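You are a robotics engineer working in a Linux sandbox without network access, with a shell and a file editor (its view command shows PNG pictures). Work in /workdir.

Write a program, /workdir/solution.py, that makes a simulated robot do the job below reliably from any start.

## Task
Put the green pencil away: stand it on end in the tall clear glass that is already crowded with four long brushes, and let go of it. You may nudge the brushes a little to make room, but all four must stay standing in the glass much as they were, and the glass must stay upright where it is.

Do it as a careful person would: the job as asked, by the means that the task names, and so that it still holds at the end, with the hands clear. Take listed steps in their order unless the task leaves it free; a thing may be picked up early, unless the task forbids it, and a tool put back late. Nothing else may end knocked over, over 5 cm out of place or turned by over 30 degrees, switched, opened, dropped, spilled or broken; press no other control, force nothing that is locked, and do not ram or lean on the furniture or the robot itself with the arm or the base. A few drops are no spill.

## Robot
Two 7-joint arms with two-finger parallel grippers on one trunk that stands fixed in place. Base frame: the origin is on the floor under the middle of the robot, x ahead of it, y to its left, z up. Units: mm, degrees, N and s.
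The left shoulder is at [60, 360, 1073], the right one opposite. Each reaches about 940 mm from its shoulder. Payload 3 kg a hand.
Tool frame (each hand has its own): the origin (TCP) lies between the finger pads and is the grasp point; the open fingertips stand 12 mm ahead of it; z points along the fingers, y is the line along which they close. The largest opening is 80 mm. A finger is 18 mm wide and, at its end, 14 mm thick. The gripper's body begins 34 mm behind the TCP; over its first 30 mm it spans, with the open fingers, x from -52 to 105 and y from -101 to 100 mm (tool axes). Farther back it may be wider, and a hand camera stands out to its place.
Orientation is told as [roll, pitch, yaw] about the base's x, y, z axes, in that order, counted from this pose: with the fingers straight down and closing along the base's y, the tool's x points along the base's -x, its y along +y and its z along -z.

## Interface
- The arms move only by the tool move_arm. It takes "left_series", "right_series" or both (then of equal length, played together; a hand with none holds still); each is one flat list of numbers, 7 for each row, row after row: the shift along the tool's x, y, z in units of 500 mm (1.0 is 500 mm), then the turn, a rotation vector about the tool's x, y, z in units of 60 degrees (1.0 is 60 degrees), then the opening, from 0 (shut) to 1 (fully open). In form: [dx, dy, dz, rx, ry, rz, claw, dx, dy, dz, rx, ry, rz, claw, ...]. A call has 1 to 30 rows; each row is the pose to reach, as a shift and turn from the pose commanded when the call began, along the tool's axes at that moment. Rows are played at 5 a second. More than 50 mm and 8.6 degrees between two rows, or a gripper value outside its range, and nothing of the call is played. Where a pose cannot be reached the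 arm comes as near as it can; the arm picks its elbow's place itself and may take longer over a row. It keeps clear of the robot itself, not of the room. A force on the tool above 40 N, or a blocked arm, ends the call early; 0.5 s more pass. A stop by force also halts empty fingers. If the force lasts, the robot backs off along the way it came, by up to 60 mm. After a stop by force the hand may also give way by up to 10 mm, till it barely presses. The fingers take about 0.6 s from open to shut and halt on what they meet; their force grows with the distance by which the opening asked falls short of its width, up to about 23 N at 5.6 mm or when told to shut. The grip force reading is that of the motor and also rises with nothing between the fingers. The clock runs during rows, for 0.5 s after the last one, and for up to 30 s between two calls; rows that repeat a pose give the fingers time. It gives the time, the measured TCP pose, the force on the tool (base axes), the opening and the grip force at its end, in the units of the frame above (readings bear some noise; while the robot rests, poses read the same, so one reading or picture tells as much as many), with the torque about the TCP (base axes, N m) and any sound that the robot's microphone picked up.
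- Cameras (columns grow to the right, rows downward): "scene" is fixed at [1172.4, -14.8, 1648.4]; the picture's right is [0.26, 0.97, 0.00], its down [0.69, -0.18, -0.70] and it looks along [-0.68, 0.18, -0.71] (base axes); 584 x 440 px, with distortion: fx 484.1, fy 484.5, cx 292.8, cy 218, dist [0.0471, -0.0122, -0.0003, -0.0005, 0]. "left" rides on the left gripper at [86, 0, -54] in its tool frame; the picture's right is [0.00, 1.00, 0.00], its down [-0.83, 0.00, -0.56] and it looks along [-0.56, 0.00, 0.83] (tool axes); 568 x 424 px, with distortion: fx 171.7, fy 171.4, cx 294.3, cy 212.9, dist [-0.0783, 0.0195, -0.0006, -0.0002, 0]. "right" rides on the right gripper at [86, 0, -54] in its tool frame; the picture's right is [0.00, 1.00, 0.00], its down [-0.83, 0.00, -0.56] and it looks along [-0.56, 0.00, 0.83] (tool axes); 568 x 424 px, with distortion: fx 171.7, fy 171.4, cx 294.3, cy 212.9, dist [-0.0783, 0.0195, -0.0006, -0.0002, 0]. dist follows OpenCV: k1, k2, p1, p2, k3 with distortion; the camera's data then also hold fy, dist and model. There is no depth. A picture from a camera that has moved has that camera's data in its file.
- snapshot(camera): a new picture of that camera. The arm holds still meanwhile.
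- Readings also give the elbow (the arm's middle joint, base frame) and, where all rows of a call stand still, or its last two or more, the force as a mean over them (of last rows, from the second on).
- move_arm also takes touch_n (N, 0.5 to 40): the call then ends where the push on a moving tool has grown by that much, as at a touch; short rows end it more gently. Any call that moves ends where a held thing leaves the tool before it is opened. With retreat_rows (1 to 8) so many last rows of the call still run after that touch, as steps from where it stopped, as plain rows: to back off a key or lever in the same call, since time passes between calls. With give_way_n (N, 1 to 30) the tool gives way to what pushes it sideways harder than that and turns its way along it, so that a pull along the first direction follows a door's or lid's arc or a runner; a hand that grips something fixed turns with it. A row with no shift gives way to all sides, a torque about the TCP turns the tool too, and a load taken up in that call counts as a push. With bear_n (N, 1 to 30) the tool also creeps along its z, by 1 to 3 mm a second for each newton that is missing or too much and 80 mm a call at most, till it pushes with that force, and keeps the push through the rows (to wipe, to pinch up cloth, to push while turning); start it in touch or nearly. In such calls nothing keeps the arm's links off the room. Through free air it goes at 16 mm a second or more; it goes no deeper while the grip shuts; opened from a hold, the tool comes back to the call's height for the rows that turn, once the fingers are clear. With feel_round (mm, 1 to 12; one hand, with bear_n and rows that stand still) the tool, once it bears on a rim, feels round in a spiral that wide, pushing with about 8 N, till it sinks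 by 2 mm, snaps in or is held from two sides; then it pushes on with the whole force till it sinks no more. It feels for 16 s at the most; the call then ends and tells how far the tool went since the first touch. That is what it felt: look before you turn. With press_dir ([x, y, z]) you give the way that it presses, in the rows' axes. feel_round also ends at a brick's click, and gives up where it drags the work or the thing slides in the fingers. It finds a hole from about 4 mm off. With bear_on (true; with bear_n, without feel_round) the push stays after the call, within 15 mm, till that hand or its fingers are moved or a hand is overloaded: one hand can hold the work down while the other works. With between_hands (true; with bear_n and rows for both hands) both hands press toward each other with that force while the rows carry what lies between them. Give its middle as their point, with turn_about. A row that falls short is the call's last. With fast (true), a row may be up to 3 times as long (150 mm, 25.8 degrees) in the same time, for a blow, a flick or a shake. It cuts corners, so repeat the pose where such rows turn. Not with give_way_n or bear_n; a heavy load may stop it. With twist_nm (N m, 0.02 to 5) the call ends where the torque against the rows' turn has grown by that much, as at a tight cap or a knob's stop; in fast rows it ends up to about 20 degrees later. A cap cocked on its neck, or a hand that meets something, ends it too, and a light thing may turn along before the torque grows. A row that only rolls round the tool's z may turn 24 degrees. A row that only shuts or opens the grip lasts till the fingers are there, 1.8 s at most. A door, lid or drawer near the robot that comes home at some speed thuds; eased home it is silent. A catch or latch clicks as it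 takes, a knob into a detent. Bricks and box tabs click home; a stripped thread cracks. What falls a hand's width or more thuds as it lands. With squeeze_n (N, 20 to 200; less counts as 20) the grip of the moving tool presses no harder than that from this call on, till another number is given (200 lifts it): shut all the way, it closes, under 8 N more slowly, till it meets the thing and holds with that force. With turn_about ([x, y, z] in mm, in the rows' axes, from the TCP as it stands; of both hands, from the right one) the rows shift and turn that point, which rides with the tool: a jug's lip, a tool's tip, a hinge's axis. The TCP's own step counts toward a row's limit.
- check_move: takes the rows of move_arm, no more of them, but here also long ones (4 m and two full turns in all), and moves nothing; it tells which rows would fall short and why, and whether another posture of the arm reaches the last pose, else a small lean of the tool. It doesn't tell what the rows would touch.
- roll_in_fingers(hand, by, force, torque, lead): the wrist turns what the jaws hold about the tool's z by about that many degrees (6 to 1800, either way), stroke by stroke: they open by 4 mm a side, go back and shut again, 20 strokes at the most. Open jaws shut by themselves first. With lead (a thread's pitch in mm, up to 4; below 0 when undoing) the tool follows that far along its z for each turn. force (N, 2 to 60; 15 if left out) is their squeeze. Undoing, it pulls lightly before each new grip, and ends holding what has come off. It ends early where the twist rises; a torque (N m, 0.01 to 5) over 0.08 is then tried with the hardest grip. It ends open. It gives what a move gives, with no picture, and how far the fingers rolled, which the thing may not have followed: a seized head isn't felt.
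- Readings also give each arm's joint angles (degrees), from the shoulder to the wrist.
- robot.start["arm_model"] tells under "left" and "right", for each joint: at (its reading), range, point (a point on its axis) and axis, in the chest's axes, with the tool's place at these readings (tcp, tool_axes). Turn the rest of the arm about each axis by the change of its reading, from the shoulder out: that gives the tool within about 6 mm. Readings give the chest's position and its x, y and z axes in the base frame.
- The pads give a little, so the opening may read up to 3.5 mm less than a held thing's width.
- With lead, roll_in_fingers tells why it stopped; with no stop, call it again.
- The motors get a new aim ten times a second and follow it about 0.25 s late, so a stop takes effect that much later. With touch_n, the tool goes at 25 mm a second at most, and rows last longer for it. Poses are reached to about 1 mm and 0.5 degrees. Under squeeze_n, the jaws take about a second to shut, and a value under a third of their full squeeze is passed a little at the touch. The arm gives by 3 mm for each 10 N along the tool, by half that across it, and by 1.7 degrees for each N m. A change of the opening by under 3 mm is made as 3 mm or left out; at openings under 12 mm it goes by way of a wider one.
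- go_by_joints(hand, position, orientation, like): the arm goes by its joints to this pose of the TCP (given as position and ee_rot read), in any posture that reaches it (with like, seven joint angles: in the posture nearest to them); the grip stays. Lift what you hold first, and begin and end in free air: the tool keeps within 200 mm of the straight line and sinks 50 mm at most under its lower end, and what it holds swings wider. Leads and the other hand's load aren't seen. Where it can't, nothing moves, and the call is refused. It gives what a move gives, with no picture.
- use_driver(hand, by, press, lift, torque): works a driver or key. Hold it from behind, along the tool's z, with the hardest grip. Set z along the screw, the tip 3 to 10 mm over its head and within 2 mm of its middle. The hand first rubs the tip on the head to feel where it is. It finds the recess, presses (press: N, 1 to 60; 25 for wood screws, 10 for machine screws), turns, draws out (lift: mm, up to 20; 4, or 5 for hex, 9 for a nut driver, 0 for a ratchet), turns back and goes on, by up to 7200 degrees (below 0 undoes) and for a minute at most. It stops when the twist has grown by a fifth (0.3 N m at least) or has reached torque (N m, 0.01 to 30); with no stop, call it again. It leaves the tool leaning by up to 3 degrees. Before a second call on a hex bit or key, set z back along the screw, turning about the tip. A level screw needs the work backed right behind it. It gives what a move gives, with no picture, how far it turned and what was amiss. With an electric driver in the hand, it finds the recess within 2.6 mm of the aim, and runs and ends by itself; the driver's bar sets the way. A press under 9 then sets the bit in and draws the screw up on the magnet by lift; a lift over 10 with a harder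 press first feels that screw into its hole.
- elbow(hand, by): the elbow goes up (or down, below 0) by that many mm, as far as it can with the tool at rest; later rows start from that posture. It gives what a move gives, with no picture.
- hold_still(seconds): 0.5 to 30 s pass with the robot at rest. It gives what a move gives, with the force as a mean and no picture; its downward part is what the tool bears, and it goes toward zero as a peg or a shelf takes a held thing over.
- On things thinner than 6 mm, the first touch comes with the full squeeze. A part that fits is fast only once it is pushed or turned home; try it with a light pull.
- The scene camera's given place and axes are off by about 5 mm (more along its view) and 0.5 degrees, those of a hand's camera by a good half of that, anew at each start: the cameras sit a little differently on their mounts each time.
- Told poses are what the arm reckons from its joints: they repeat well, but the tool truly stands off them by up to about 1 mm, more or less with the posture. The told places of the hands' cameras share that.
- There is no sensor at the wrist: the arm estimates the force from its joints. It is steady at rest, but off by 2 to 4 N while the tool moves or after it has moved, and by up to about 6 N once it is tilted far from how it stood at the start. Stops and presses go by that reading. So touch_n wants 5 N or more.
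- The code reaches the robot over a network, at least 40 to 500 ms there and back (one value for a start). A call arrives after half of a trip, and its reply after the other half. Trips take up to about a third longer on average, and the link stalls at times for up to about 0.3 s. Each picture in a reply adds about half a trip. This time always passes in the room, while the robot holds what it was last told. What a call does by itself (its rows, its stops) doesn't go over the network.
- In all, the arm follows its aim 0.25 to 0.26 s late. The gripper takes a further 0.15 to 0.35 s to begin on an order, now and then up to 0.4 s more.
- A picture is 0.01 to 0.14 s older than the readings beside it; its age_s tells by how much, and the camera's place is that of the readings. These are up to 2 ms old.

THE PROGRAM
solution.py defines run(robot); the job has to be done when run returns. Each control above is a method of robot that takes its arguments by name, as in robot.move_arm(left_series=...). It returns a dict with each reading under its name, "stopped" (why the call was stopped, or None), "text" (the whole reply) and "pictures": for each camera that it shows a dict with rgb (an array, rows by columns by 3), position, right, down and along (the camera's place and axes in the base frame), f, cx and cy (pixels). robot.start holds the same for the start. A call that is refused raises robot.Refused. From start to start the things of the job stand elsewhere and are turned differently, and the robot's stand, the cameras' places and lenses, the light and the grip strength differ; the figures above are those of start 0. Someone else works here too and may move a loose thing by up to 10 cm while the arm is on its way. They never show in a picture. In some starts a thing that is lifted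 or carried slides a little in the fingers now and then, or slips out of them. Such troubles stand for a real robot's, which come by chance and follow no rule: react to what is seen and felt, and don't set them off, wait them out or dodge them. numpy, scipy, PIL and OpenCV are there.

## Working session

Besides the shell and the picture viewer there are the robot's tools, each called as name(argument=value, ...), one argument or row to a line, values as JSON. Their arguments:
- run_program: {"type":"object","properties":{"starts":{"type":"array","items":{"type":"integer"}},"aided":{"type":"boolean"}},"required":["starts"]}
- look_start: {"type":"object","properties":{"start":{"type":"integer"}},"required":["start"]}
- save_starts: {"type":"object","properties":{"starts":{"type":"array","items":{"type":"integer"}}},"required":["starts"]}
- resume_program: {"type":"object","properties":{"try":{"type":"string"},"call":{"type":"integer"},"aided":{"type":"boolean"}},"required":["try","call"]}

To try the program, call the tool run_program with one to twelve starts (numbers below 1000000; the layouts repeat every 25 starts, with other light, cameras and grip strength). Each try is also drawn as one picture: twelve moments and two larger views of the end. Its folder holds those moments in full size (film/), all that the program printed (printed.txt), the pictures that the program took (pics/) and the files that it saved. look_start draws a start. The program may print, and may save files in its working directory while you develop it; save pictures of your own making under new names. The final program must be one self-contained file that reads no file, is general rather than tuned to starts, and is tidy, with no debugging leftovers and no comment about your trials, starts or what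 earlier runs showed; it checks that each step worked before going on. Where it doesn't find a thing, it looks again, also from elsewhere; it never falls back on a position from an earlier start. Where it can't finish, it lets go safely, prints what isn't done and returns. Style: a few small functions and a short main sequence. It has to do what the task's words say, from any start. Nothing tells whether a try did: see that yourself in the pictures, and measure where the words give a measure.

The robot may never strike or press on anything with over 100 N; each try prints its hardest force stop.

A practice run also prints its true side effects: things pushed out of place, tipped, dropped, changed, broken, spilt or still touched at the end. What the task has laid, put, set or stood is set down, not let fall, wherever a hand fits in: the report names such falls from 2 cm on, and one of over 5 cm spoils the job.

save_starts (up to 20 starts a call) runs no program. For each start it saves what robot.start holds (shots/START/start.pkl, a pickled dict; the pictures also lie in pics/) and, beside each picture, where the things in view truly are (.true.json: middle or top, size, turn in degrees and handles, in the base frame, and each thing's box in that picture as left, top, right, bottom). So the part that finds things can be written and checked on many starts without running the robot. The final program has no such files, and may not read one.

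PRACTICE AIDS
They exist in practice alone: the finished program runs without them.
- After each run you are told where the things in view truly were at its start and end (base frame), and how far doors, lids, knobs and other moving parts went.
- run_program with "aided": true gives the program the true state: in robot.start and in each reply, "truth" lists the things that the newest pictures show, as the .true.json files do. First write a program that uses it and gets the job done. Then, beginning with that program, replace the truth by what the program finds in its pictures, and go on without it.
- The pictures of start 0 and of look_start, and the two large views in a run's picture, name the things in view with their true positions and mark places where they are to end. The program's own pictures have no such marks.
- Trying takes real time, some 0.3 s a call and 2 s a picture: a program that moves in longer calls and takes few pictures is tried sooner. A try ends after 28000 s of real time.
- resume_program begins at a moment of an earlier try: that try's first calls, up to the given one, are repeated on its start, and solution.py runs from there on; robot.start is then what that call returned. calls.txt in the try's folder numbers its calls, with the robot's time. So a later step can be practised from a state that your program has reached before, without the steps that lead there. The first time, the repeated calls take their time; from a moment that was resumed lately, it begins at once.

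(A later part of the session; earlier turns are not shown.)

```bash
cd /workdir; for s in 369 359; do echo == $s; grep -n -B3 -A3 -E "reach_down.*(stopped)|lower .*err \[[^]]* (1[3-9]|[2-9][0-9])\.[0-9]\]" runs/038_start$s/trace.txt | cut -c1-250 | head -30; cat runs/038_start$s/printed.txt | cut -c1-130; done
```

```text
== 369
155-choose_plan DIRECT right slant 0 at [ 732. -365.] n6 to [ 719. -157.] way -48 checks 2 [1.0s]
156-reach_down right [ 732.4 -364.7 1129.4] err [ 0.1  0.3 -0.6] [ 1 22 -1 80  1 78 69] F [-3.0, -0.5, 1.5] open 28.4 t 551.5  
157-reach_down right [ 733.  -365.8  830.1] err [ 0.7 -0.8  0.1] [ 1 39 -2 98  2 42 69] F [0.1, 1.9, -0.7] open 28.4 t 564.3  
158:lower right [ 733.7 -365.9  818.8] err [ 1.4 -0.9 14.8] [ 1 41 -2 98  2 41 68] F [-3.1, 0.1, -0.1] open 28.4 t 566.4  stopped in row 6 (right hand): the force on the tool changed by as much as was asked; the commanded pose now lies on the row's l
159-rise right [ 733.3 -365.1 1130.1] err [-0.2  0.6  0.1] [ 2 21 -3 81  1 78 69] F [-0.6, 0.2, -0.3] open 28.4 t 569.0  
160-rest right [ 500.1 -420.2 1170.3] [  0 -21  -6 126  -2  75 -41] dt 3.6  t: 572.6 | left_position: [500.2, 420.3, 1170.1] | left_ee_rot: [-0.1, 0.0, -35.0] | left_contact_force: [0.7, -1.1, 0.2] | left_wrist_torque: [0.23, 0.01, 0.
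161-views_around right [ 739.  -171.9 1129.4] err [ 0.2 -0.6 -0.6] [12 29  5 69 -2 82 92] F [-1.4, -1.0, -0.5] open 79.9 t 577.1  
find_pencil [ 719.6 -295.8] -135 err 0.1 1.0 0.1 [2.1s]
choose_plan RELAY right slant 12 at [ 720. -296.] n3 to [ 725. -450.] way 90 checks 3 [1.9s]
find_pencil [ 727.2 -449.5] -90 err 0.5 0.2 0.4 [2.1s]
choose_plan DIRECT right slant 0 at [ 727. -378.] n6 to [ 741. -147.] way -72 checks 1 [1.3s]
Trying again: the pencil has slipped out of the fingers
find_pencil [ 726.9 -448.2] -90 err 1.2 0.9 0.3 [2.1s]
choose_plan DIRECT right slant 0 at [ 727. -376.] n6 to [ 723. -155.] way -78 checks 1 [1.0s]
Trying again: the pencil has slipped out of the fingers
find_pencil [ 729.9 -436.8] -91 err -1.3 0.9 0.0 [2.1s]
choose_plan DIRECT right slant 0 at [ 731. -365.] n6 to [ 721. -159.] way -78 checks 1 [1.0s]
Trying again: the pencil has slipped out of the fingers
find_pencil [ 729.7 -433.5] -90 err 0.5 0.7 0.7 [2.2s]
choose_plan DIRECT right slant 0 at [ 730. -362.] n6 to [ 723. -155.] way -78 checks 1 [1.0s]
Trying again: the pencil has slipped out of the fingers
find_pencil [ 744.2 -433. ] -79 err 1.1 0.0 0.6 [2.1s]
choose_plan DIRECT right slant 0 at [ 731. -362.] n6 to [ 723. -155.] way -78 checks 1 [1.2s]
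Trying again: the pencil has slipped out of the fingers
find_pencil [ 756.5 -430.4] -70 err 0.6 0.3 -0.0 [2.1s]
choose_plan DIRECT right slant 0 at [ 732. -363.] n6 to [ 721. -164.] way -78 checks 1 [0.6s]
see_sag 2.0593473574466366 inhand [-2.  -0.9  4.1] sag 3.0 [0.1s]
Trying again: TEST put back from showing
find_pencil [ 757.1 -432.6] -70 err 0.6 -0.2 0.1 [2.2s]
choose_plan DIRECT right slant 0 at [ 732. -365.] n6 to [ 719. -157.] way -48 checks 2 [1.0s]
Trying again: something is in the way of the hand
find_pencil [ 757.2 -432.8] -70 err 0.8 -0.0 0.1 [2.2s]
choose_plan RELAY right slant -0 at [ 738. -380.] n3 to [ 725. -456.] way 0 checks 3 [2.4s]
find_pencil [ 725.7 -398.2] 90 err 0.8 -0.7 0.1 [2.2s]
choose_plan DIRECT right slant 0 at [ 726. -470.] n6 to [ 732. -147.] way -72 checks 1 [0.8s]
Trying again: the pencil has slipped out of the fingers
find_pencil [ 727.  -406.2] 89 err 0.8 -1.0 0.4 [2.2s]
choose_plan DIRECT right slant 20 at [ 726. -478.] n6 to [ 717. -158.] way -59 checks 1 [0.9s]
see_sag 0.8563850584689308 inhand [ 1.8 -0.8  0.9] sag 1.3 [0.2s]
Trying again: TEST put back from glass
Trying again: the pencil has slipped out of the fingers
find_pencil [ 752.7 -456.7] 90 err -0.7 -0.8 0.7 [2.2s]
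choose_plan DIRECT right slant 0 at [ 752. -529.] n6 to [ 718. -158.] way -42 checks 2 [1.2s]
see_sag -1.3059891302194047 inhand [-1.5 -0.3  0.3] sag 0.1 [0.1s]
Done: the pencil stands in the glass, and the brushes are as they were.
== 359
15-choose_plan RELAY right slant -33 at [791. -92.] n3 to [ 734. -333.] way 105 checks 3 [1.2s]
16-reach_down right [ 778.7 -135.4 1130. ] err [ 0.9 -0.5  0. ] [ 8 36  2 64 33 78 92] F [2.0, -0.7, 0.8] open 27.4 t 40.1  
17-reach_down right [791.2 -92.4 833.4] err [ 0.1 -0.1  0.4] [12 57  5 70 37 52 80] F [1.4, -0.5, 0.3] open 27.4 t 53.2  
18:lower right [792.9 -92.  821.9] err [ 1.8  0.3 14.9] [12 59  5 68 37 52 80] F [1.9, -0.8, 1.6] open 27.4 t 55.3  stopped in row 7 (right hand): the force on the tool changed by as much as was asked; the commanded pose now lies on the row's line, a
19-rise right [ 791.4 -130.  1130.4] err [-2.4  0.2  0.4] [ 8 40  2 57 32 79 94] F [1.7, -0.2, -0.5] open 27.4 t 58.1  
20-rest right [ 500.3 -420.3 1169.6] [  1 -21  -8 126  -3  75 -40] dt 4.0  t: 62.1 | left_position: [499.7, 419.8, 1170.0] | left_ee_rot: [-0.2, 0.2, -35.0] | left_contact_force: [-0.7, -0.3, 0.3] | left_wrist_torque: [0.07, -0.25, -
21-views_around right [ 691.9  -36.3 1130.6] err [-0.9 -0.1  0.6] [20 31 10 67 -6 83 93] F [1.3, -0.6, 0.2] open 79.9 t 65.8  
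find_pencil [790.2 -58.3] -88 err 0.3 -0.8 0.5 [2.1s]
choose_plan RELAY right slant -33 at [791. -92.] n3 to [ 734. -333.] way 105 checks 3 [1.2s]
Trying again: something is in the way of the hand
find_pencil [ 775.1 -109.5] -89 err -0.5 -0.9 0.5 [2.2s]
choose_plan RELAY right slant 22 at [ 775. -110.] n3 to [ 725. -300.] way 105 checks 3 [1.2s]
find_pencil [ 724.9 -300.3] -75 err 0.0 -1.2 0.3 [2.2s]
choose_plan DIRECT right slant 0 at [ 706. -231.] n5 to [723. -37.] way 90 checks 1 [0.5s]
Trying again: the pencil has slipped out of the fingers
find_pencil [ 716.1 -276.3] -74 err 0.0 -1.0 -0.1 [2.1s]
choose_plan DIRECT right slant 0 at [ 696. -207.] n5 to [723. -37.] way 90 checks 1 [0.5s]
see_sag 2.4461067354451247 inhand [-0.4  0.4  3.4] sag 2.6 [0.1s]
Trying again: TEST put back from showing
Trying again: the pencil has slipped out of the fingers
find_pencil [ 715.9 -272.8] -74 err -0.5 -1.0 0.4 [2.1s]
choose_plan DIRECT right slant 0 at [ 696. -204.] n5 to [724. -37.] way 90 checks 2 [0.5s]
see_sag 0.2725242824423861 inhand [1.  0.7 0.8] sag 0.7 [0.1s]
Trying again: TEST put back from glass
find_pencil [ 715.8 -273.9] -73 err -0.4 -1.2 0.7 [2.1s]
choose_plan DIRECT right slant 10 at [ 695. -205.] n6 to [727. -38.] way 114 checks 2 [0.5s]
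Trying again: the pencil has slipped out of the fingers
find_pencil [ 713.  -266.3] -73 err -1.0 -0.8 0.7 [2.1s]
choose_plan DIRECT right slant 10 at [ 692. -197.] n6 to [727. -38.] way 114 checks 1 [0.5s]
Trying again: the pencil has slipped out of the fingers
find_pencil [ 703.8 -235.9] -73 err -0.5 -1.1 0.0 [2.2s]
choose_plan RELAY right slant 0 at [ 704. -236.] n3 to [ 775. -400.] way 0 checks 3 [1.4s]
find_pencil [ 775.  -399.5] -59 err -0.9 -0.6 0.5 [5.9s]
choose_plan DIRECT right slant 20 at [ 738. -337.] n5 to [726. -39.] way 109 checks 1 [0.5s]
Trying again: the pencil has slipped out of the fingers
find_pencil [ 726.7 -149.6] -44 err -0.5 -1.3 0.1 [2.2s]
choose_plan RELAY right slant 12 at [ 727. -150.] n3 to [ 775. -400.] way 120 checks 3 [1.3s]
find_pencil [ 773.7 -402. ] -60 err -0.7 -1.2 0.5 [8.7s]
choose_plan DIRECT right slant 20 at [ 737. -340.] n5 to [726. -35.] way 109 checks 1 [0.5s]
Trying again: the pencil has slipped out of the fingers
find_pencil [ 765.6 -391.4] -60 err 0.1 -0.6 0.3 [8.7s]
choose_plan DIRECT right slant 20 at [ 729. -329.] n5 to [727. -39.] way 109 checks 1 [0.5s]
see_sag 4.717187635490018 inhand [ 1.9 -0.1  5.3] sag 4.3 [0.1s]
Done: the pencil stands in the glass, and the brushes are as they were.
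```

```bash
cd /workdir; grep -n -B1 -E "^grip" runs/038_start350/trace.txt | cut -c1-140; echo; awk '{d=$2-p; p=$2; if ($4=="move_arm" && d<1.4) print}' runs/038_start350/calls.txt | head; grep -n -E "F \[[^]]*[0-9][0-9]\.[0-9]" runs/038_start350/trace.txt | cut -c1-200
```

```text
17-lower left [644.9 -68.8 813.9] err [0.3 0.1 8.5] [ 26  49  11  86   1  42 -69] F [0.6, -0.2, 1.2] open 27.7 t 62.8  stopped in row 9 (lef
18:grip 0 6.6 F [0.6, -0.1, 1.1] [644.9 -68.8 813.9]
--
37-lower left [ 610.  -135.   812.2] err [0.8 0.  8.2] [ 30  54  16  76 -17  52  96] F [-0.5, 1.2, 1.5] open 28.5 t 137.4  stopped in row 9 
38:grip 0 6.6 F [0.3, 0.4, 2.5] [ 609.9 -135.4  812.8]
--
46-lower left [ 609.4 -134.6  812.7] err [0.2 0.4 8.7] [ 31  54  16  76 -16  52  95] F [0.0, 1.1, 0.8] open 6.6 t 156.2  inhand [1.2 0.3 0.9
47:grip 24 23.8 F [-0.5, 1.4, 0.3] [ 609.3 -134.6  812.7]
--
64-lower left [ 608.5 -135.7  814.6] err [-0.8 -0.2  8.2] [ 33  56  19  74 -43  60 114] F [-0.4, 1.5, 2.3] open 28.1 t 223.9  stopped in row
65:grip 0 6.6 F [-0.2, 1.1, 1.2] [ 608.6 -135.6  814.6]
--
85-lower right [803.5 -97.2 814.8] err [0.2 0.2 8.4] [ 20  63   5  60 -30  57 -87] F [1.7, 1.2, 1.0] open 28.1 t 296.0  stopped in row 9 (ri
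86:grip 0 5.5 F [0.3, 1.1, -0.6] [803.5 -97.5 815. ]
--
89-lower right [694.  124.9 815.1] err [ 0.7 -0.2  8.7] [35 64 -2 58 25 54 95] F [1.2, 1.4, 0.4] open 5.5 t 308.7  inhand [-4.9  0.  -0.9] s
90:grip 24 24.2 F [1.3, 1.5, 0.4] [694.  124.9 815.1]
--
106-lower left [685.1 164.3 814.6] err [ 0.3 -0.2  8.2] [ 11  37   5 108  32  28 -88] F [-1.0, 0.7, 0.8] open 28.5 t 371.7  stopped in row 8
107:grip 0 6.6 F [-1.0, 0.4, 0.8] [685.1 164.3 814.5]
--
125-lower left [684.4 120.4 814.8] err [0.3 1.  8.4] [ 14  38   8 113  13  12 -34] F [-1.6, 0.1, 1.5] open 28.1 t 436.6  stopped in row 8 (l
126:grip 0 6.6 F [-1.5, 0.0, 1.3] [684.4 120.3 814.8]
--
137-lower left [683.7 119.5 815. ] err [-0.4  0.1  8.6] [ 15  37   7 113  13  12 -34] F [0.1, 0.3, 1.0] open 6.6 t 477.0  inhand [-2.7 -0.2 
138:grip 24 24.6 F [0.2, -0.1, 0.7] [683.7 119.4 815. ]
--
154-lower left [686.9 118.1 814.5] err [-0.5  0.   8.1] [ 14  38   8 112  12  12 -34] F [0.3, -0.9, 1.2] open 27.7 t 538.7  stopped in row 8
155:grip 0 6.6 F [0.4, -0.7, 1.4] [686.9 118.  814.5]

26 75.0 s move_arm
103 297.2 s move_arm
104 298.5 s move_arm
```

```bash
cd /workdir; sed -n 20,22p runs/038_start350/trace.txt | cut -c1-330; sed -n 20,30p runs/038_start350/calls.txt; ls runs/038_start350/film; grep -c "" runs/038_start350/calls.txt; grep -n "^rest" runs/038_start350/trace.txt | awk '{for(i=1;i<=NF;i++) if($i=="dt") print $1,$2,$(i+1)}' | tr '\n' ';'
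```

```text
stand_in_glass left [ 708.3   -5.5 1192.4] err [ -6.7  -5.5 -27.6] [23 18  1 90 53 48 84] F [-0.4, 0.3, -1.5] open 0.0 t 73.8  inhand [-149.7  136.1  262.3] sag 34.9 stopped in row 5 (left hand): the held thing left the tool; the commanded pose is now the measured one
rise left [ 708.3   -5.6 1220.2] err [ 0.  -0.1  0.2] [23 17  0 88 51 51 87] F [0.2, -0.2, -1.0] open 0.0 t 75.0  
rest left [ 499.6  419.6 1169.9] [  1 -21  -7 126  -3  75 -40] dt 4.0  t: 79.0 | left_position: [499.6, 419.6, 1169.9] | left_ee_rot: [0.0, 0.0, -35.1] | left_contact_force: [-1.7, -0.2, -0.3] | left_wrist_torque: [0.09, -0.2, -0
20 60.3 s move_arm
21 62.8 s move_arm
22 65.0 s move_arm
23 66.8 s move_arm
24 72.3 s move_arm
25 73.8 s move_arm
26 75.0 s move_arm
27 79.0 s go_by_joints
28 79.2 s snapshot
29 84.2 s move_arm
30 84.4 s snapshot
00_0s.png
01_28s.png
02_79s.png
03_103s.png
04_145s.png
05_198s.png
06_250s.png
07_337s.png
08_407s.png
09_484s.png
10_626s.png
11_680s.png
242
1:rest left 1.9;2:rest right 2.6;7:rest left 5.0;12:rest right 5.5;22:rest left 4.0;27:rest left 5.0;32:rest right 5.4;43:rest right 2.6;49:rest left 4.1;54:rest left 5.0;59:rest right 5.4;68:rest left 4.4;73:rest left 5.0;78:rest right 5.3;92:rest right 4.3;101:rest left 6.2;111:rest left 2.6;120:rest left 6.0;132:rest right 2.0;140:rest left 1.8;149:rest left 6.1;160:rest right 2.7;162:rest left 3.6;173:rest left 5.2;177:rest right 5.0;184:rest left 5.5;189:rest right 5.7;
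```

```bash
cd /workdir; cat > solution.py <<'E'
def run(robot):
    print(robot.start['text'][:60])
E
grep -n -E " (236|235|231|232|377|378|382|555|556|559)\.[0-9] s" runs/038_start350/calls.txt
```

```text
80:80 231.4 s move_arm
81:81 235.8 s go_by_joints
82:82 236.1 s snapshot
131:131 377.8 s move_arm
133:133 382.2 s go_by_joints
134:134 382.4 s snapshot
194:194 555.9 s move_arm
195:195 559.5 s go_by_joints
196:196 559.8 s snapshot
```

resume_program(
  try="038_start350",
  call=120,
)

```text
start 350: the program ran to its end; ended at 342 s after 0 calls; force stops 1, the hardest at 40 N; side effects: none; picture: runs/039_start350/film.png
truly, at the start (base frame, mm): pencil middle [631.0, -140.0, 804.0], turned -101.0 degrees; tall glass middle [641.0, 468.0, 875.0], turned -169.0 degrees; art brush middle [623.0, 458.0, 926.0], turned -151.0 degrees; art brush middle [631.0, 449.0, 926.0], turned -119.0 degrees; art brush middle [648.0, 447.0, 926.0], turned -71.0 degrees; art brush middle [657.0, 456.0, 924.0], turned -75.0 degrees
truly, at the end (base frame, mm): pencil middle [702.0, 95.0, 804.0], turned -75.0 degrees; tall glass middle [641.0, 468.0, 875.0], turned -169.0 degrees; art brush middle [623.0, 458.0, 926.0], turned -151.0 degrees; art brush middle [631.0, 449.0, 926.0], turned -119.0 degrees; art brush middle [648.0, 447.0, 926.0], turned -71.0 degrees; art brush middle [657.0, 456.0, 924.0], turned -75.0 degrees; eraser middle [750.0, -83.0, 806.0], turned -90.0 degrees
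t: 341.8
left_position: [702.0, 96.9, 1130.0]
left_ee_rot: [
```

resume_program(
  try="038_start350",
  call=79,
)

```text
start 350: the program ran to its end; ended at 228 s after 0 calls; force stops 0; side effects: pencil is still touched; picture: runs/040_start350/film.png
truly, at the start (base frame, mm): pencil middle [631.0, -140.0, 804.0], turned -101.0 degrees; tall glass middle [641.0, 468.0, 875.0], turned -169.0 degrees; art brush middle [623.0, 458.0, 926.0], turned -151.0 degrees; art brush middle [631.0, 449.0, 926.0], turned -119.0 degrees; art brush middle [648.0, 447.0, 926.0], turned -71.0 degrees; art brush middle [657.0, 456.0, 924.0], turned -75.0 degrees
truly, at the end (base frame, mm): pencil middle [661.0, -84.0, 875.0], turned 46.0 degrees; tall glass middle [641.0, 468.0, 875.0], turned -169.0 degrees; art brush middle [623.0, 458.0, 926.0], turned -151.0 degrees; art brush middle [631.0, 449.0, 926.0], turned -119.0 degrees; art brush middle [648.0, 447.0, 926.0], turned -71.0 degrees; art brush middle [657.0, 456.0, 924.0], turned -75.0 degrees; eraser middle [750.0, -83.0, 806.0], turned -90.0 degrees
t: 227.8
left_position: [609.8, -135.5, 884.1]
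left_ee_rot:
```

```bash
cd /workdir; sed -n 44,104p runs/038_start350/calls.txt | tr '\n' ';'
```

```text
44 122.1 s move_arm;45 134.9 s move_arm;46 137.4 s move_arm;47 139.8 s move_arm;48 141.5 s move_arm;49 144.8 s move_arm;50 147.2 s move_arm;51 147.5 s snapshot;52 149.8 s go_by_joints;53 150.1 s check_move;54 153.8 s move_arm;55 156.2 s move_arm;56 158.2 s move_arm;57 160.9 s move_arm;58 165.0 s go_by_joints;59 165.2 s snapshot;60 170.2 s move_arm;61 170.4 s snapshot;62 175.0 s move_arm;63 175.3 s snapshot;64 179.8 s move_arm;65 180.1 s snapshot;66 184.8 s go_by_joints;67 188.7 s move_arm;68 189.0 s snapshot;69 193.5 s move_arm;70 193.8 s snapshot;71 198.3 s move_arm;72 198.6 s snapshot;73 203.7 s go_by_joints;74 204.8 s check_move;75 208.5 s move_arm;76 221.5 s move_arm;77 223.9 s move_arm;78 226.0 s move_arm;79 227.8 s move_arm;80 231.4 s move_arm;81 235.8 s go_by_joints;82 236.1 s snapshot;83 240.9 s move_arm;84 241.2 s snapshot;85 245.7 s move_arm;86 246.0 s snapshot;87 250.5 s move_arm;88 250.7 s snapshot;89 255.5 s go_by_joints;90 259.2 s move_arm;91 259.5 s snapshot;92 264.0 s move_arm;93 264.3 s snapshot;94 268.8 s move_arm;95 269.0 s snapshot;96 274.1 s go_by_joints;97 276.2 s check_move;98 276.6 s check_move;99 276.8 s check_move;100 280.4 s move_arm;101 293.5 s move_arm;102 296.0 s move_arm;103 297.2 s move_arm;104 298.5 s move_arm;
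```

resume_program(
  try="038_start350",
  call=102,
)

```text
start 350: the program ran to its end; ended at 297 s after 0 calls; force stops 0; side effects: pencil on the floor; pencil was dropped, not set down; picture: runs/041_start350/film.png
truly, at the start (base frame, mm): pencil middle [631.0, -140.0, 804.0], turned -101.0 degrees; tall glass middle [641.0, 468.0, 875.0], turned -169.0 degrees; art brush middle [623.0, 458.0, 926.0], turned -151.0 degrees; art brush middle [631.0, 449.0, 926.0], turned -119.0 degrees; art brush middle [648.0, 447.0, 926.0], turned -71.0 degrees; art brush middle [657.0, 456.0, 924.0], turned -75.0 degrees
truly, at the end (base frame, mm): pencil middle [476.0, 451.0, 4.0], turned 158.0 degrees; tall glass middle [641.0, 468.0, 875.0], turned -169.0 degrees; art brush middle [623.0, 458.0, 926.0], turned -151.0 degrees; art brush middle [631.0, 449.0, 926.0], turned -119.0 degrees; art brush middle [648.0, 447.0, 926.0], turned -71.0 degrees; art brush middle [657.0, 456.0, 924.0], turned -75.0 degrees; eraser middle [750.0, -83.0, 806.0], turned -90.0 degrees; miniature dining chair middle [1090.0, 58.0, 835.0], turned -90.0 degrees; miniature grey sofa middle [1144.0, -195.0, 832.0], turned -86.0 degrees; miniature dining chair middle [1124.0, 60.0, 835.0], turned -90.0 degrees; miniature dining chair middle [1090.0, 134.0, 835.0], turned 91.0 degrees; miniature dining table middle [1128.0, 94.0, 834.0], turned -90.0 degrees; miniature dining chair middle [1159.0, 59.0, 835.0], turned -90.0 degrees; model house middle [1150.0, -90.0, 1006.0], turned -90.0 degrees; miniature cushion middle [932.0, -492.0, 804.0], turned -78.0 degrees; miniature cushion middle [904.0, -526.0, 804.0], turned -122.0 degrees
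t: 296.6
left_position: [499.9, 419.9, 1169.9]
left_ee_rot:
```

```bash
cd /workdir; sed -n 79,92p runs/038_start350/trace.txt | cut -c1-240;  sed -n 100,120p runs/038_start350/calls.txt | tr '\n' ';'
```

```text
  check 5 every row is in reach
  check 14 every row is in reach
  check 13 every row is in reach
choose_plan RELAY right slant -20 at [803. -97.] n3 to [693. 125.] way 105 checks 3 [1.8s]
reach_down right [ 742.5  -95.8 1129.8] err [-0.3  0.1 -0.2] [ 20  33   9  66 -25  80 -94] F [-0.1, 1.1, -0.3] open 28.1 t 280.4  
reach_down right [803.7 -97.8 830.9] err [ 0.4 -0.4 -1.5] [ 20  61   6  61 -30  58 -87] F [0.4, 0.2, -0.7] open 28.1 t 293.5  
lower right [803.5 -97.2 814.8] err [0.2 0.2 8.4] [ 20  63   5  60 -30  57 -87] F [1.7, 1.2, 1.0] open 28.1 t 296.0  stopped in row 9 (right hand): the force on the tool changed by as much as was asked; the commanded pose now lies on the ro
grip 0 5.5 F [0.3, 1.1, -0.6] [803.5 -97.5 815. ]
carry_out right [803.7 -98.  844.8] err [ 0.4 -0.6  0.4] [ 20  59   6  61 -29  58 -87] F [1.9, 1.2, -0.5] open 5.5 t 298.5  inhand [-4.5  0.1 -1.3] sag -2.5 
lay_down right [693.8 125.1 832.9] err [ 0.5 -0.   0.5] [35 61 -2 60 26 54 95] F [-0.5, 0.1, -0.7] open 5.5 t 306.3  inhand [-5.4  0.1 -0.4] sag -1.0 
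lower right [694.  124.9 815.1] err [ 0.7 -0.2  8.7] [35 64 -2 58 25 54 95] F [1.2, 1.4, 0.4] open 5.5 t 308.7  inhand [-4.9  0.  -0.9] sag -1.8 stopped in row 9 (right hand): the force on the tool changed by as much as was asked; the comma
grip 24 24.2 F [1.3, 1.5, 0.4] [694.  124.9 815.1]
rise right [ 679.9   86.8 1129.5] err [-0.2 -0.6 -0.5] [ 33  40  -3  54  22  81 103] F [-0.5, 0.6, -0.2] open 24.2 t 313.5  
rest right [ 499.7 -419.8 1170.7] [  0 -21  -7 126  -3  75 -40] dt 4.3  t: 317.8 | left_position: [499.9, 420.0, 1170.1] | left_ee_rot: [-0.1, 0.2, -35.1] | left_contact_force: [-0.9, -0.8, -0.3] | left_wrist_torque: [0.08, -0.27,
100 280.4 s move_arm;101 293.5 s move_arm;102 296.0 s move_arm;103 297.2 s move_arm;104 298.5 s move_arm;105 304.1 s move_arm;106 306.3 s move_arm;107 308.7 s move_arm;108 310.9 s move_arm;109 313.5 s move_arm;110 317.8 s go_by_joints;111 318.1 s snapshot;112 323.1 s move_arm;113 323.3 s snapshot;114 327.8 s move_arm;115 328.1 s snapshot;116 332.6 s move_arm;117 332.9 s snapshot;118 337.0 s move_arm;119 337.3 s snapshot;120 341.8 s move_arm;
```

```bash
cd /workdir; cat > solution.py <<'E'
def run(robot):
    print(robot.start['stopped'])
    print(robot.start['text'][:1500])
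E
python - <<'E'
import glob,re
# duration of each finger call in the logged runs
for d in sorted(glob.glob('/workdir/runs/03[2-8]*')):
    try: tr=open(d+'/trace.txt').read().splitlines()
    except: continue
    calls=[l.split() for l in open(d+'/calls.txt')]
    ts=[float(c[1]) for c in calls]
    out=[]
    for a,b in zip(tr,tr[1:]):
        if b.startswith('grip 0'):
            m=re.search(r' t ([\d.]+)',a); t=float(m.group(1))
            i=min(range(len(ts)),key=lambda k:abs(ts[k]-t))
            out.append((round(ts[i+1]-ts[i],1),b.split()[2]))
    print(d[-13:],out)
E
```

```text
s/032_start29 [(2.0, '5.5'), (2.0, '6.7'), (2.0, '6.7'), (2.7, '6.7')]
s/032_start44 [(2.2, '5.5'), (2.2, '6.8')]
s/032_start46 [(2.2, '0.0'), (2.3, '6.8')]
s/032_start48 [(2.1, '6.5')]
s/032_start49 [(2.1, '6.1'), (2.1, '6.7')]
s/032_start55 [(1.9, '6.1'), (2.0, '6.8')]
s/032_start59 [(2.1, '6.6'), (2.0, '6.6')]
s/032_start91 [(2.0, '6.3'), (2.0, '6.7')]
/034_start300 [(1.9, '6.4')]
/034_start304 [(2.3, '6.1'), (1.9, '0.0'), (2.3, '5.3'), (2.1, '5.3'), (2.2, '6.7')]
/037_start325 [(2.0, '6.6'), (2.4, '6.5'), (2.0, '6.5'), (2.0, '6.8'), (2.0, '6.5'), (2.2, '6.5'), (2.0, '6.6')]
/037_start329 [(3.0, '5.3'), (2.2, '5.9'), (2.3, '6.2'), (2.3, '6.5'), (2.3, '6.8'), (2.3, '6.8'), (2.2, '5.3'), (2.2, '6.8'), (2.4, '5.3'), (2.5, '6.5')]
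/037_start336 [(2.1, '0.0'), (2.2, '6.6'), (2.2, '6.6'), (2.2, '6.6')]
/037_start341 [(2.1, '5.9'), (2.1, '0.0'), (2.1, '6.6'), (2.0, '6.6'), (2.2, '6.6')]
/037_start344 [(2.5, '5.8'), (2.3, '6.5'), (2.5, '6.5'), (2.3, '6.5')]
/038_start350 [(2.2, '6.6'), (2.4, '6.6'), (2.1, '6.6'), (1.2, '5.5'), (2.2, '6.6'), (2.2, '6.6'), (2.0, '6.6')]
/038_start354 [(2.1, '6.2'), (2.8, '6.6'), (2.3, '6.2'), (2.0, '6.6'), (2.0, '6.6'), (2.2, '6.6'), (2.0, '6.6')]
/038_start359 [(2.3, '6.0'), (2.1, '6.6'), (2.1, '6.6'), (2.0, '6.6'), (1.8, '6.6'), (2.2, '6.6'), (2.0, '6.0'), (2.0, '6.6'), (2.0, '5.5'), (2.0, '6.6'), (2.1, '6.6')]
/038_start369 [(2.3, '5.9'), (2.4, '6.6'), (2.4, '6.6'), (2.5, '6.6'), (2.3, '6.6'), (2.3, '6.6'), (2.5, '6.6'), (2.4, '6.6'), (2.2, '6.6'), (2.2, '6.6'), (2.2, '6.6')]
```

resume_program(
  try="039_start350",
  call=103,
)

```text
start 350: the program ran to its end; ended at 299 s after 0 calls; force stops 0; side effects: pencil on the floor; pencil was dropped, not set down; picture: runs/042_start350/film.png
truly, at the start (base frame, mm): pencil middle [631.0, -140.0, 804.0], turned -101.0 degrees; tall glass middle [641.0, 468.0, 875.0], turned -169.0 degrees; art brush middle [623.0, 458.0, 926.0], turned -151.0 degrees; art brush middle [631.0, 449.0, 926.0], turned -119.0 degrees; art brush middle [648.0, 447.0, 926.0], turned -71.0 degrees; art brush middle [657.0, 456.0, 924.0], turned -75.0 degrees
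truly, at the end (base frame, mm): pencil middle [476.0, 451.0, 4.0], turned 158.0 degrees; tall glass middle [641.0, 468.0, 875.0], turned -169.0 degrees; art brush middle [623.0, 458.0, 926.0], turned -151.0 degrees; art brush middle [631.0, 449.0, 926.0], turned -119.0 degrees; art brush middle [648.0, 447.0, 926.0], turned -71.0 degrees; art brush middle [657.0, 456.0, 924.0], turned -75.0 degrees; eraser middle [750.0, -83.0, 806.0], turned -90.0 degrees; miniature dining chair middle [1090.0, 58.0, 835.0], turned -90.0 degrees; miniature grey sofa middle [1144.0, -195.0, 832.0], turned -86.0 degrees; miniature dining chair middle [1090.0, 134.0, 835.0], turned 91.0 degrees; miniature dining table middle [1128.0, 94.0, 834.0], turned -90.0 degrees; miniature dining chair middle [1125.0, 133.0, 835.0], turned 89.0 degrees; model house middle [1150.0, -90.0, 1006.0], turned -90.0 degrees; miniature cushion middle [932.0, -492.0, 804.0], turned -78.0 degrees; miniature dining chair middle [1158.0, 136.0, 835.0], turned 90.0 degrees; miniature cushion middle [904.0, -526.0, 804.0], turned -122.0 degrees
None
t: 298.7
left_position: [499.9, 419.9, 1169.9]
left_ee_rot: [0.0, 0.1, -35.0]
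left_contact_force: [0.4, 0.0, 0.0]
left_mean force: [0.5, -0.02, 0.05]
left_wrist_torque: [-0.03, -0.01, -0.18]
left_opening: 80.0
left_finger_force: 0.1
left_joint angles: [-0.1, -21.1, -6.6, 126.1, -2.5, 75.0, -40.6]
left_elbow: [22.9, 368.9, 1396.9]
right_position: [804.1, -97.1, 814.7]
right_ee_rot: [0.1, 20.0, 125.3]
right_contact_force: [1.0, 0.9, 1.0]
right_mean force: [0.82, 0.83, 0.84]
right_wrist_torque: [-0.06, 0.3, -0.06]
right_opening: 0.0
right_finger_force: 30.8
right_joint angles: [19.8, 62.9, 5.6, 59.2, -29.6, 57.1, -87.0]
right_elbow: [357.0, -244.0, 1144.0]
right joints allow a turn about the tool's z of: [220.0, -130.0]
chest position: [0.0, -0.1, 1073.1]
chest axes: [[1.0, 0.0, 0.0], [0.0, 1.0, 0.0], [0.0, 0.0, 1.0]]
```

```bash
cd /workdir; python - <<'E'
import ast,re
src=open('dev/core.py').read(); t=ast.parse(src)
loads={n.id for n in ast.walk(t) if isinstance(n,ast.Name) and isinstance(n.ctx,ast.Load)}|{n.attr for n in ast.walk(t) if isinstance(n,ast.Attribute)}
for n in t.body:
    if isinstance(n,(ast.FunctionDef,ast.ClassDef)) and n.name not in loads: print('unused def',n.name)
    if isinstance(n,ast.Assign):
        for x in ast.walk(n):
            if isinstance(x,ast.Name) and isinstance(x.ctx,ast.Store) and x.id not in loads: print('unused const',x.id)
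    if isinstance(n,(ast.Import,ast.ImportFrom)):
        for a in n.names:
            if (a.asname or a.name) not in loads: print('unused import',a.name)
for f in ast.walk(t):
    if isinstance(f,ast.FunctionDef):
        st={x.id for x in ast.walk(f) if isinstance(x,ast.Name) and isinstance(x.ctx,ast.Store)}|{a.arg for a in f.args.args}
        ld={x.id for x in ast.walk(f) if isinstance(x,ast.Name) and isinstance(x.ctx,ast.Load)}
        if st-ld-{'_','self'}: print(f.name,'unused',st-ld-{'_','self'})
print('max line',max(map(len,src.splitlines())), 'longest fn',max((f.end_lineno-f.lineno+1,f.name) for f in ast.walk(t) if isinstance(f,ast.FunctionDef)))
print(re.findall(r'open\(|truth|pickle|import os',src))
E
cp dev/core.py solution.py; md5sum solution.py
```

```text
unused def run
max line 120 longest fn (24, 'put_pencil_away')
[]
c0fa6a8ec98497b01df6e9d56a1c415c  solution.py
```

run_program(
  starts=[400,401,402,403,404,405,406,407,408,409,410,411],
)

```text
start 400: the program ran to its end; ended at 116 s after 44 calls; force stops 0; side effects: none; picture: runs/043_start400/film.png
truly, at the start (base frame, mm): pencil middle [631.0, -140.0, 804.0], turned -101.0 degrees; tall glass middle [641.0, 468.0, 875.0], turned -169.0 degrees; art brush middle [623.0, 458.0, 926.0], turned -151.0 degrees; art brush middle [631.0, 449.0, 926.0], turned -119.0 degrees; art brush middle [648.0, 447.0, 926.0], turned -71.0 degrees; art brush middle [657.0, 456.0, 924.0], turned -75.0 degrees
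truly, at the end (base frame, mm): pencil middle [633.0, 485.0, 900.0], turned -76.0 degrees; tall glass middle [641.0, 468.0, 875.0], turned -169.0 degrees; art brush middle [623.0, 458.0, 926.0], turned -151.0 degrees; art brush middle [631.0, 449.0, 926.0], turned -119.0 degrees; art brush middle [648.0, 447.0, 926.0], turned -71.0 degrees; art brush middle [657.0, 456.0, 924.0], turned -75.0 degrees
truly, parts that move: engraver emergency stop slides from 0 (shut) to 6 (open) mm: 0 at the start, 0 to 0 on the way, 0 at the end
Done: the pencil stands in the glass, and the brushes are as they were.

start 401: the program ran to its end; ended at 446 s after 162 calls; force stops 0; side effects: none; picture: runs/043_start401/film.png
truly, at the start (base frame, mm): pencil middle [801.0, -37.0, 804.0], turned 116.0 degrees; tall glass middle [737.0, 202.0, 875.0], turned -31.0 degrees; art brush middle [757.0, 197.0, 926.0], turned -13.0 degrees; art brush middle [758.0, 209.0, 926.0], turned 18.0 degrees; art brush middle [746.0, 222.0, 926.0], turned 66.0 degrees; art brush middle [733.0, 221.0, 924.0], turned 63.0 degrees
truly, at the end (base frame, mm): pencil middle [735.0, 184.0, 899.0], turned 70.0 degrees; tall glass middle [737.0, 202.0, 875.0], turned -31.0 degrees; art brush middle [757.0, 197.0, 926.0], turned -13.0 degrees; art brush middle [758.0, 209.0, 926.0], turned 18.0 degrees; art brush middle [746.0, 222.0, 926.0], turned 66.0 degrees; art brush middle [733.0, 221.0, 924.0], turned 63.0 degrees
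Trying again: something is in the way of the hand
Trying again: the pencil has slipped out of the fingers
Done: the pencil stands in the glass, and the brushes are as they were.

start 402: the program ran to its end; ended at 322 s after 135 calls; force stops 0; side effects: none; picture: runs/043_start402/film.png
truly, at the start (base frame, mm): pencil middle [811.0, -169.0, 804.0], turned -84.0 degrees; tall glass middle [770.0, 231.0, 875.0], turned -22.0 degrees; art brush middle [791.0, 229.0, 926.0], turned -3.0 degrees; art brush middle [789.0, 241.0, 926.0], turned 28.0 degrees; art brush middle [775.0, 252.0, 926.0], turned 76.0 degrees; art brush middle [763.0, 249.0, 924.0], turned 73.0 degrees; eraser middle [729.0, -300.0, 806.0], turned -90.0 degrees
truly, at the end (base frame, mm): pencil middle [770.0, 212.0, 899.0], turned 68.0 degrees; tall glass middle [770.0, 231.0, 875.0], turned -22.0 degrees; art brush middle [791.0, 229.0, 926.0], turned -3.0 degrees; art brush middle [789.0, 241.0, 926.0], turned 28.0 degrees; art brush middle [775.0, 252.0, 926.0], turned 76.0 degrees; art brush middle [763.0, 249.0, 924.0], turned 73.0 degrees; eraser middle [729.0, -300.0, 806.0], turned -90.0 degrees
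truly, parts that move: engraver emergency stop slides from 0 (shut) to 6 (open) mm: 0 at the start, 0 to 0 on the way, 0 at the end; engraver hood turns from 0 (shut) to 135 (open) degrees: -0 at the start, -0 to -0 on the way, -0 at the end
Done: the pencil stands in the glass, and the brushes are as they were.

start 403: the program ran to its end; ended at 196 s after 67 calls; force stops 0; side effects: none; picture: runs/043_start403/film.png
truly, at the start (base frame, mm): pencil middle [758.0, -169.0, 804.0], turned -56.0 degrees; tall glass middle [758.0, 225.0, 875.0], turned -80.0 degrees; art brush middle [768.0, 206.0, 926.0], turned -62.0 degrees; art brush middle [777.0, 214.0, 926.0], turned -30.0 degrees; art brush middle [779.0, 232.0, 926.0], turned 18.0 degrees; art brush middle [770.0, 241.0, 924.0], turned 14.0 degrees
truly, at the end (base frame, mm): pencil middle [747.0, 210.0, 900.0], turned 68.0 degrees; tall glass middle [758.0, 225.0, 875.0], turned -80.0 degrees; art brush middle [768.0, 206.0, 926.0], turned -62.0 degrees; art brush middle [777.0, 214.0, 926.0], turned -30.0 degrees; art brush middle [779.0, 232.0, 926.0], turned 17.0 degrees; art brush middle [770.0, 241.0, 924.0], turned 14.0 degrees
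truly, parts that move: engraver emergency stop slides from 0 (shut) to 6 (open) mm: 0 at the start, 0 to 0 on the way, 0 at the end
Trying again: the fingers did not shut on the pencil
Done: the pencil stands in the glass, and the brushes are as they were.

start 404: the program ran to its end; ended at 471 s after 223 calls; force stops 0; side effects: none; picture: runs/043_start404/film.png
truly, at the start (base frame, mm): pencil middle [766.0, -39.0, 804.0], turned -124.0 degrees; tall glass middle [772.0, 92.0, 875.0], turned 114.0 degrees; art brush middle [758.0, 107.0, 926.0], turned 133.0 degrees; art brush middle [751.0, 98.0, 926.0], turned 164.0 degrees; art brush middle [753.0, 80.0, 926.0], turned -148.0 degrees; art brush middle [764.0, 73.0, 924.0], turned -151.0 degrees
truly, at the end (base frame, mm): pencil middle [785.0, 101.0, 899.0], turned -142.0 degrees; tall glass middle [772.0, 92.0, 875.0], turned 114.0 degrees; art brush middle [758.0, 107.0, 926.0], turned 133.0 degrees; art brush middle [751.0, 98.0, 926.0], turned 164.0 degrees; art brush middle [753.0, 80.0, 926.0], turned -148.0 degrees; art brush middle [764.0, 73.0, 924.0], turned -151.0 degrees
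truly, parts that move: engraver emergency stop slides from 0 (shut) to 6 (open) mm: 0 at the start, 0 to 0 on the way, 0 at the end
Trying again: the pencil has slipped out of the fingers
Trying again: the pencil has slipped out of the fingers
Done: the pencil stands in the glass, and the brushes are as they were.

start 405: the program ran to its end; ended at 339 s after 215 calls; force stops 0; side effects: none; picture: runs/043_start405/film.png
truly, at the start (base frame, mm): pencil middle [698.0, 35.0, 804.0], turned 155.0 degrees; tall glass middle [762.0, -93.0, 875.0], turned 46.0 degrees; art brush middle [771.0, -74.0, 926.0], turned 64.0 degrees; art brush middle [760.0, -72.0, 926.0], turned 96.0 degrees; art brush middle [744.0, -80.0, 926.0], turned 144.0 degrees; art brush middle [742.0, -93.0, 924.0], turned 140.0 degrees
truly, at the end (base frame, mm): pencil middle [758.0, -107.0, 899.0], turned 66.0 degrees; tall glass middle [762.0, -93.0, 875.0], turned 46.0 degrees; art brush middle [771.0, -74.0, 926.0], turned 64.0 degrees; art brush middle [760.0, -72.0, 926.0], turned 96.0 degrees; art brush middle [744.0, -80.0, 926.0], turned 144.0 degrees; art brush middle [742.0, -93.0, 924.0], turned 140.0 degrees
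Trying again: the pencil has slipped out of the fingers
Trying again: the fingers did not shut on the pencil
Done: the pencil stands in the glass, and the brushes are as they were.

start 406: the program ran to its end; ended at 286 s after 97 calls; force stops 0; side effects: none; picture: runs/043_start406/film.png
truly, at the start (base frame, mm): pencil middle [780.0, -80.0, 804.0], turned -141.0 degrees; tall glass middle [784.0, 171.0, 875.0], turned -89.0 degrees; art brush middle [791.0, 151.0, 926.0], turned -71.0 degrees; art brush middle [801.0, 157.0, 926.0], turned -40.0 degrees; art brush middle [806.0, 174.0, 926.0], turned 8.0 degrees; art brush middle [798.0, 185.0, 924.0], turned 5.0 degrees; eraser middle [800.0, -206.0, 806.0], turned -90.0 degrees
truly, at the end (base frame, mm): pencil middle [771.0, 158.0, 900.0], turned 61.0 degrees; tall glass middle [784.0, 171.0, 875.0], turned -89.0 degrees; art brush middle [791.0, 151.0, 926.0], turned -71.0 degrees; art brush middle [801.0, 157.0, 926.0], turned -40.0 degrees; art brush middle [806.0, 174.0, 926.0], turned 8.0 degrees; art brush middle [798.0, 185.0, 924.0], turned 5.0 degrees
truly, parts that move: engraver emergency stop slides from 0 (shut) to 6 (open) mm: 0 at the start, 0 to 0 on the way, 0 at the end
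Trying again: the fingers did not shut on the pencil
Done: the pencil stands in the glass, and the brushes are as they were.

start 407: the program ran to its end; ended at 224 s after 87 calls; force stops 0; side effects: none; picture: runs/043_start407/film.png
truly, at the start (base frame, mm): pencil middle [779.0, 29.0, 804.0], turned -61.0 degrees; tall glass middle [859.0, 238.0, 875.0], turned -94.0 degrees; art brush middle [864.0, 218.0, 926.0], turned -76.0 degrees; art brush middle [875.0, 223.0, 926.0], turned -44.0 degrees; art brush middle [881.0, 240.0, 926.0], turned 4.0 degrees; art brush middle [874.0, 251.0, 924.0], turned 1.0 degrees
truly, at the end (base frame, mm): pencil middle [851.0, 250.0, 898.0], turned -89.0 degrees; tall glass middle [859.0, 238.0, 875.0], turned -94.0 degrees; art brush middle [864.0, 218.0, 926.0], turned -75.0 degrees; art brush middle [875.0, 223.0, 926.0], turned -44.0 degrees; art brush middle [881.0, 240.0, 926.0], turned 4.0 degrees; art brush middle [874.0, 251.0, 924.0], turned 1.0 degrees
truly, parts that move: engraver emergency stop slides from 0 (shut) to 6 (open) mm: 0 at the start, 0 to 0 on the way, 0 at the end; engraver hood turns from 0 (shut) to 135 (open) degrees: -0 at the start, -0 to -0 on the way, -0 at the end
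Trying again: the pencil has slipped out of the fingers
Trying again: the pencil has slipped out of the fingers
Done: the pencil stands in the glass, and the brushes are as they were.

start 408: the program ran to its end; ended at 250 s after 95 calls; force stops 0; side effects: none; picture: runs/043_start408/film.png
truly, at the start (base frame, mm): pencil middle [668.0, -166.0, 804.0], turned 131.0 degrees; tall glass middle [810.0, 282.0, 875.0], turned 36.0 degrees; art brush middle [822.0, 299.0, 926.0], turned 54.0 degrees; art brush middle [811.0, 303.0, 926.0], turned 86.0 degrees; art brush middle [795.0, 298.0, 926.0], turned 134.0 degrees; art brush middle [790.0, 286.0, 924.0], turned 131.0 degrees; eraser middle [750.0, -299.0, 806.0], turned -90.0 degrees
truly, at the end (base frame, mm): pencil middle [829.0, 284.0, 900.0], turned -166.0 degrees; tall glass middle [810.0, 282.0, 875.0], turned 36.0 degrees; art brush middle [822.0, 299.0, 926.0], turned 54.0 degrees; art brush middle [811.0, 303.0, 926.0], turned 86.0 degrees; art brush middle [795.0, 298.0, 926.0], turned 134.0 degrees; art brush middle [790.0, 286.0, 924.0], turned 130.0 degrees
truly, parts that move: engraver emergency stop slides from 0 (shut) to 6 (open) mm: 0 at the start, 0 to 0 on the way, 0 at the end; engraver hood turns from 0 (shut) to 135 (open) degrees: -0 at the start, -0 to -0 on the way, -0 at the end; engraver park button slides from 0 (shut) to 3 (open) mm: -0 at the start, -0 to -0 on the way, -0 at the end
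Trying again: something is in the way of the hand
Done: the pencil stands in the glass, and the brushes are as they were.

start 409: the program ran to its end; ended at 191 s after 77 calls; force stops 0; side effects: none; picture: runs/043_start409/film.png
truly, at the start (base frame, mm): pencil middle [791.0, -58.0, 804.0], turned -89.0 degrees; tall glass middle [707.0, -29.0, 875.0], turned 51.0 degrees; art brush middle [715.0, -10.0, 926.0], turned 69.0 degrees; art brush middle [703.0, -8.0, 926.0], turned 100.0 degrees; art brush middle [688.0, -18.0, 926.0], turned 148.0 degrees; art brush middle [687.0, -30.0, 924.0], turned 145.0 degrees
truly, at the end (base frame, mm): pencil middle [726.0, -30.0, 900.0], turned 174.0 degrees; tall glass middle [707.0, -29.0, 875.0], turned 51.0 degrees; art brush middle [715.0, -10.0, 926.0], turned 69.0 degrees; art brush middle [703.0, -8.0, 926.0], turned 100.0 degrees; art brush middle [688.0, -18.0, 926.0], turned 148.0 degrees; art brush middle [687.0, -30.0, 924.0], turned 145.0 degrees
Done: the pencil stands in the glass, and the brushes are as they were.

start 410: the program ran to its end; ended at 256 s after 97 calls; force stops 0; side effects: none; picture: runs/043_start410/film.png
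truly, at the start (base frame, mm): pencil middle [745.0, -168.0, 804.0], turned 118.0 degrees; tall glass middle [808.0, 255.0, 875.0], turned -105.0 degrees; art brush middle [809.0, 234.0, 926.0], turned -87.0 degrees; art brush middle [820.0, 237.0, 926.0], turned -56.0 degrees; art brush middle [830.0, 252.0, 926.0], turned -8.0 degrees; art brush middle [826.0, 264.0, 924.0], turned -11.0 degrees
truly, at the end (base frame, mm): pencil middle [795.0, 242.0, 899.0], turned 61.0 degrees; tall glass middle [808.0, 255.0, 875.0], turned -105.0 degrees; art brush middle [809.0, 234.0, 926.0], turned -87.0 degrees; art brush middle [820.0, 237.0, 926.0], turned -55.0 degrees; art brush middle [830.0, 252.0, 926.0], turned -8.0 degrees; art brush middle [826.0, 264.0, 924.0], turned -11.0 degrees
truly, parts that move: engraver emergency stop slides from 0 (shut) to 6 (open) mm: 0 at the start, 0 to 0 on the way, 0 at the end; engraver park button slides from 0 (shut) to 3 (open) mm: -0 at the start, -0 to -0 on the way, -0 at the end
Trying again: something is in the way of the hand
Done: the pencil stands in the glass, and the brushes are as they were.

start 411: the program ran to its end; ended at 123 s after 43 calls; force stops 0; side effects: none; picture: runs/043_start411/film.png
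truly, at the start (base frame, mm): pencil middle [774.0, -62.0, 804.0], turned 50.0 degrees; tall glass middle [697.0, 195.0, 875.0], turned -106.0 degrees; art brush middle [698.0, 174.0, 926.0], turned -88.0 degrees; art brush middle [709.0, 177.0, 926.0], turned -56.0 degrees; art brush middle [719.0, 192.0, 926.0], turned -8.0 degrees; art brush middle [715.0, 204.0, 924.0], turned -11.0 degrees
truly, at the end (base frame, mm): pencil middle [679.0, 204.0, 900.0], turned -31.0 degrees; tall glass middle [697.0, 195.0, 875.0], turned -106.0 degrees; art brush middle [698.0, 174.0, 926.0], turned -88.0 degrees; art brush middle [709.0, 177.0, 926.0], turned -56.0 degrees; art brush middle [719.0, 192.0, 926.0], turned -8.0 degrees; art brush middle [715.0, 204.0, 924.0], turned -12.0 degrees
truly, parts that move: engraver emergency stop slides from 0 (shut) to 6 (open) mm: 0 at the start, 0 to 0 on the way, 0 at the end
Done: the pencil stands in the glass, and the brushes are as they were.
```

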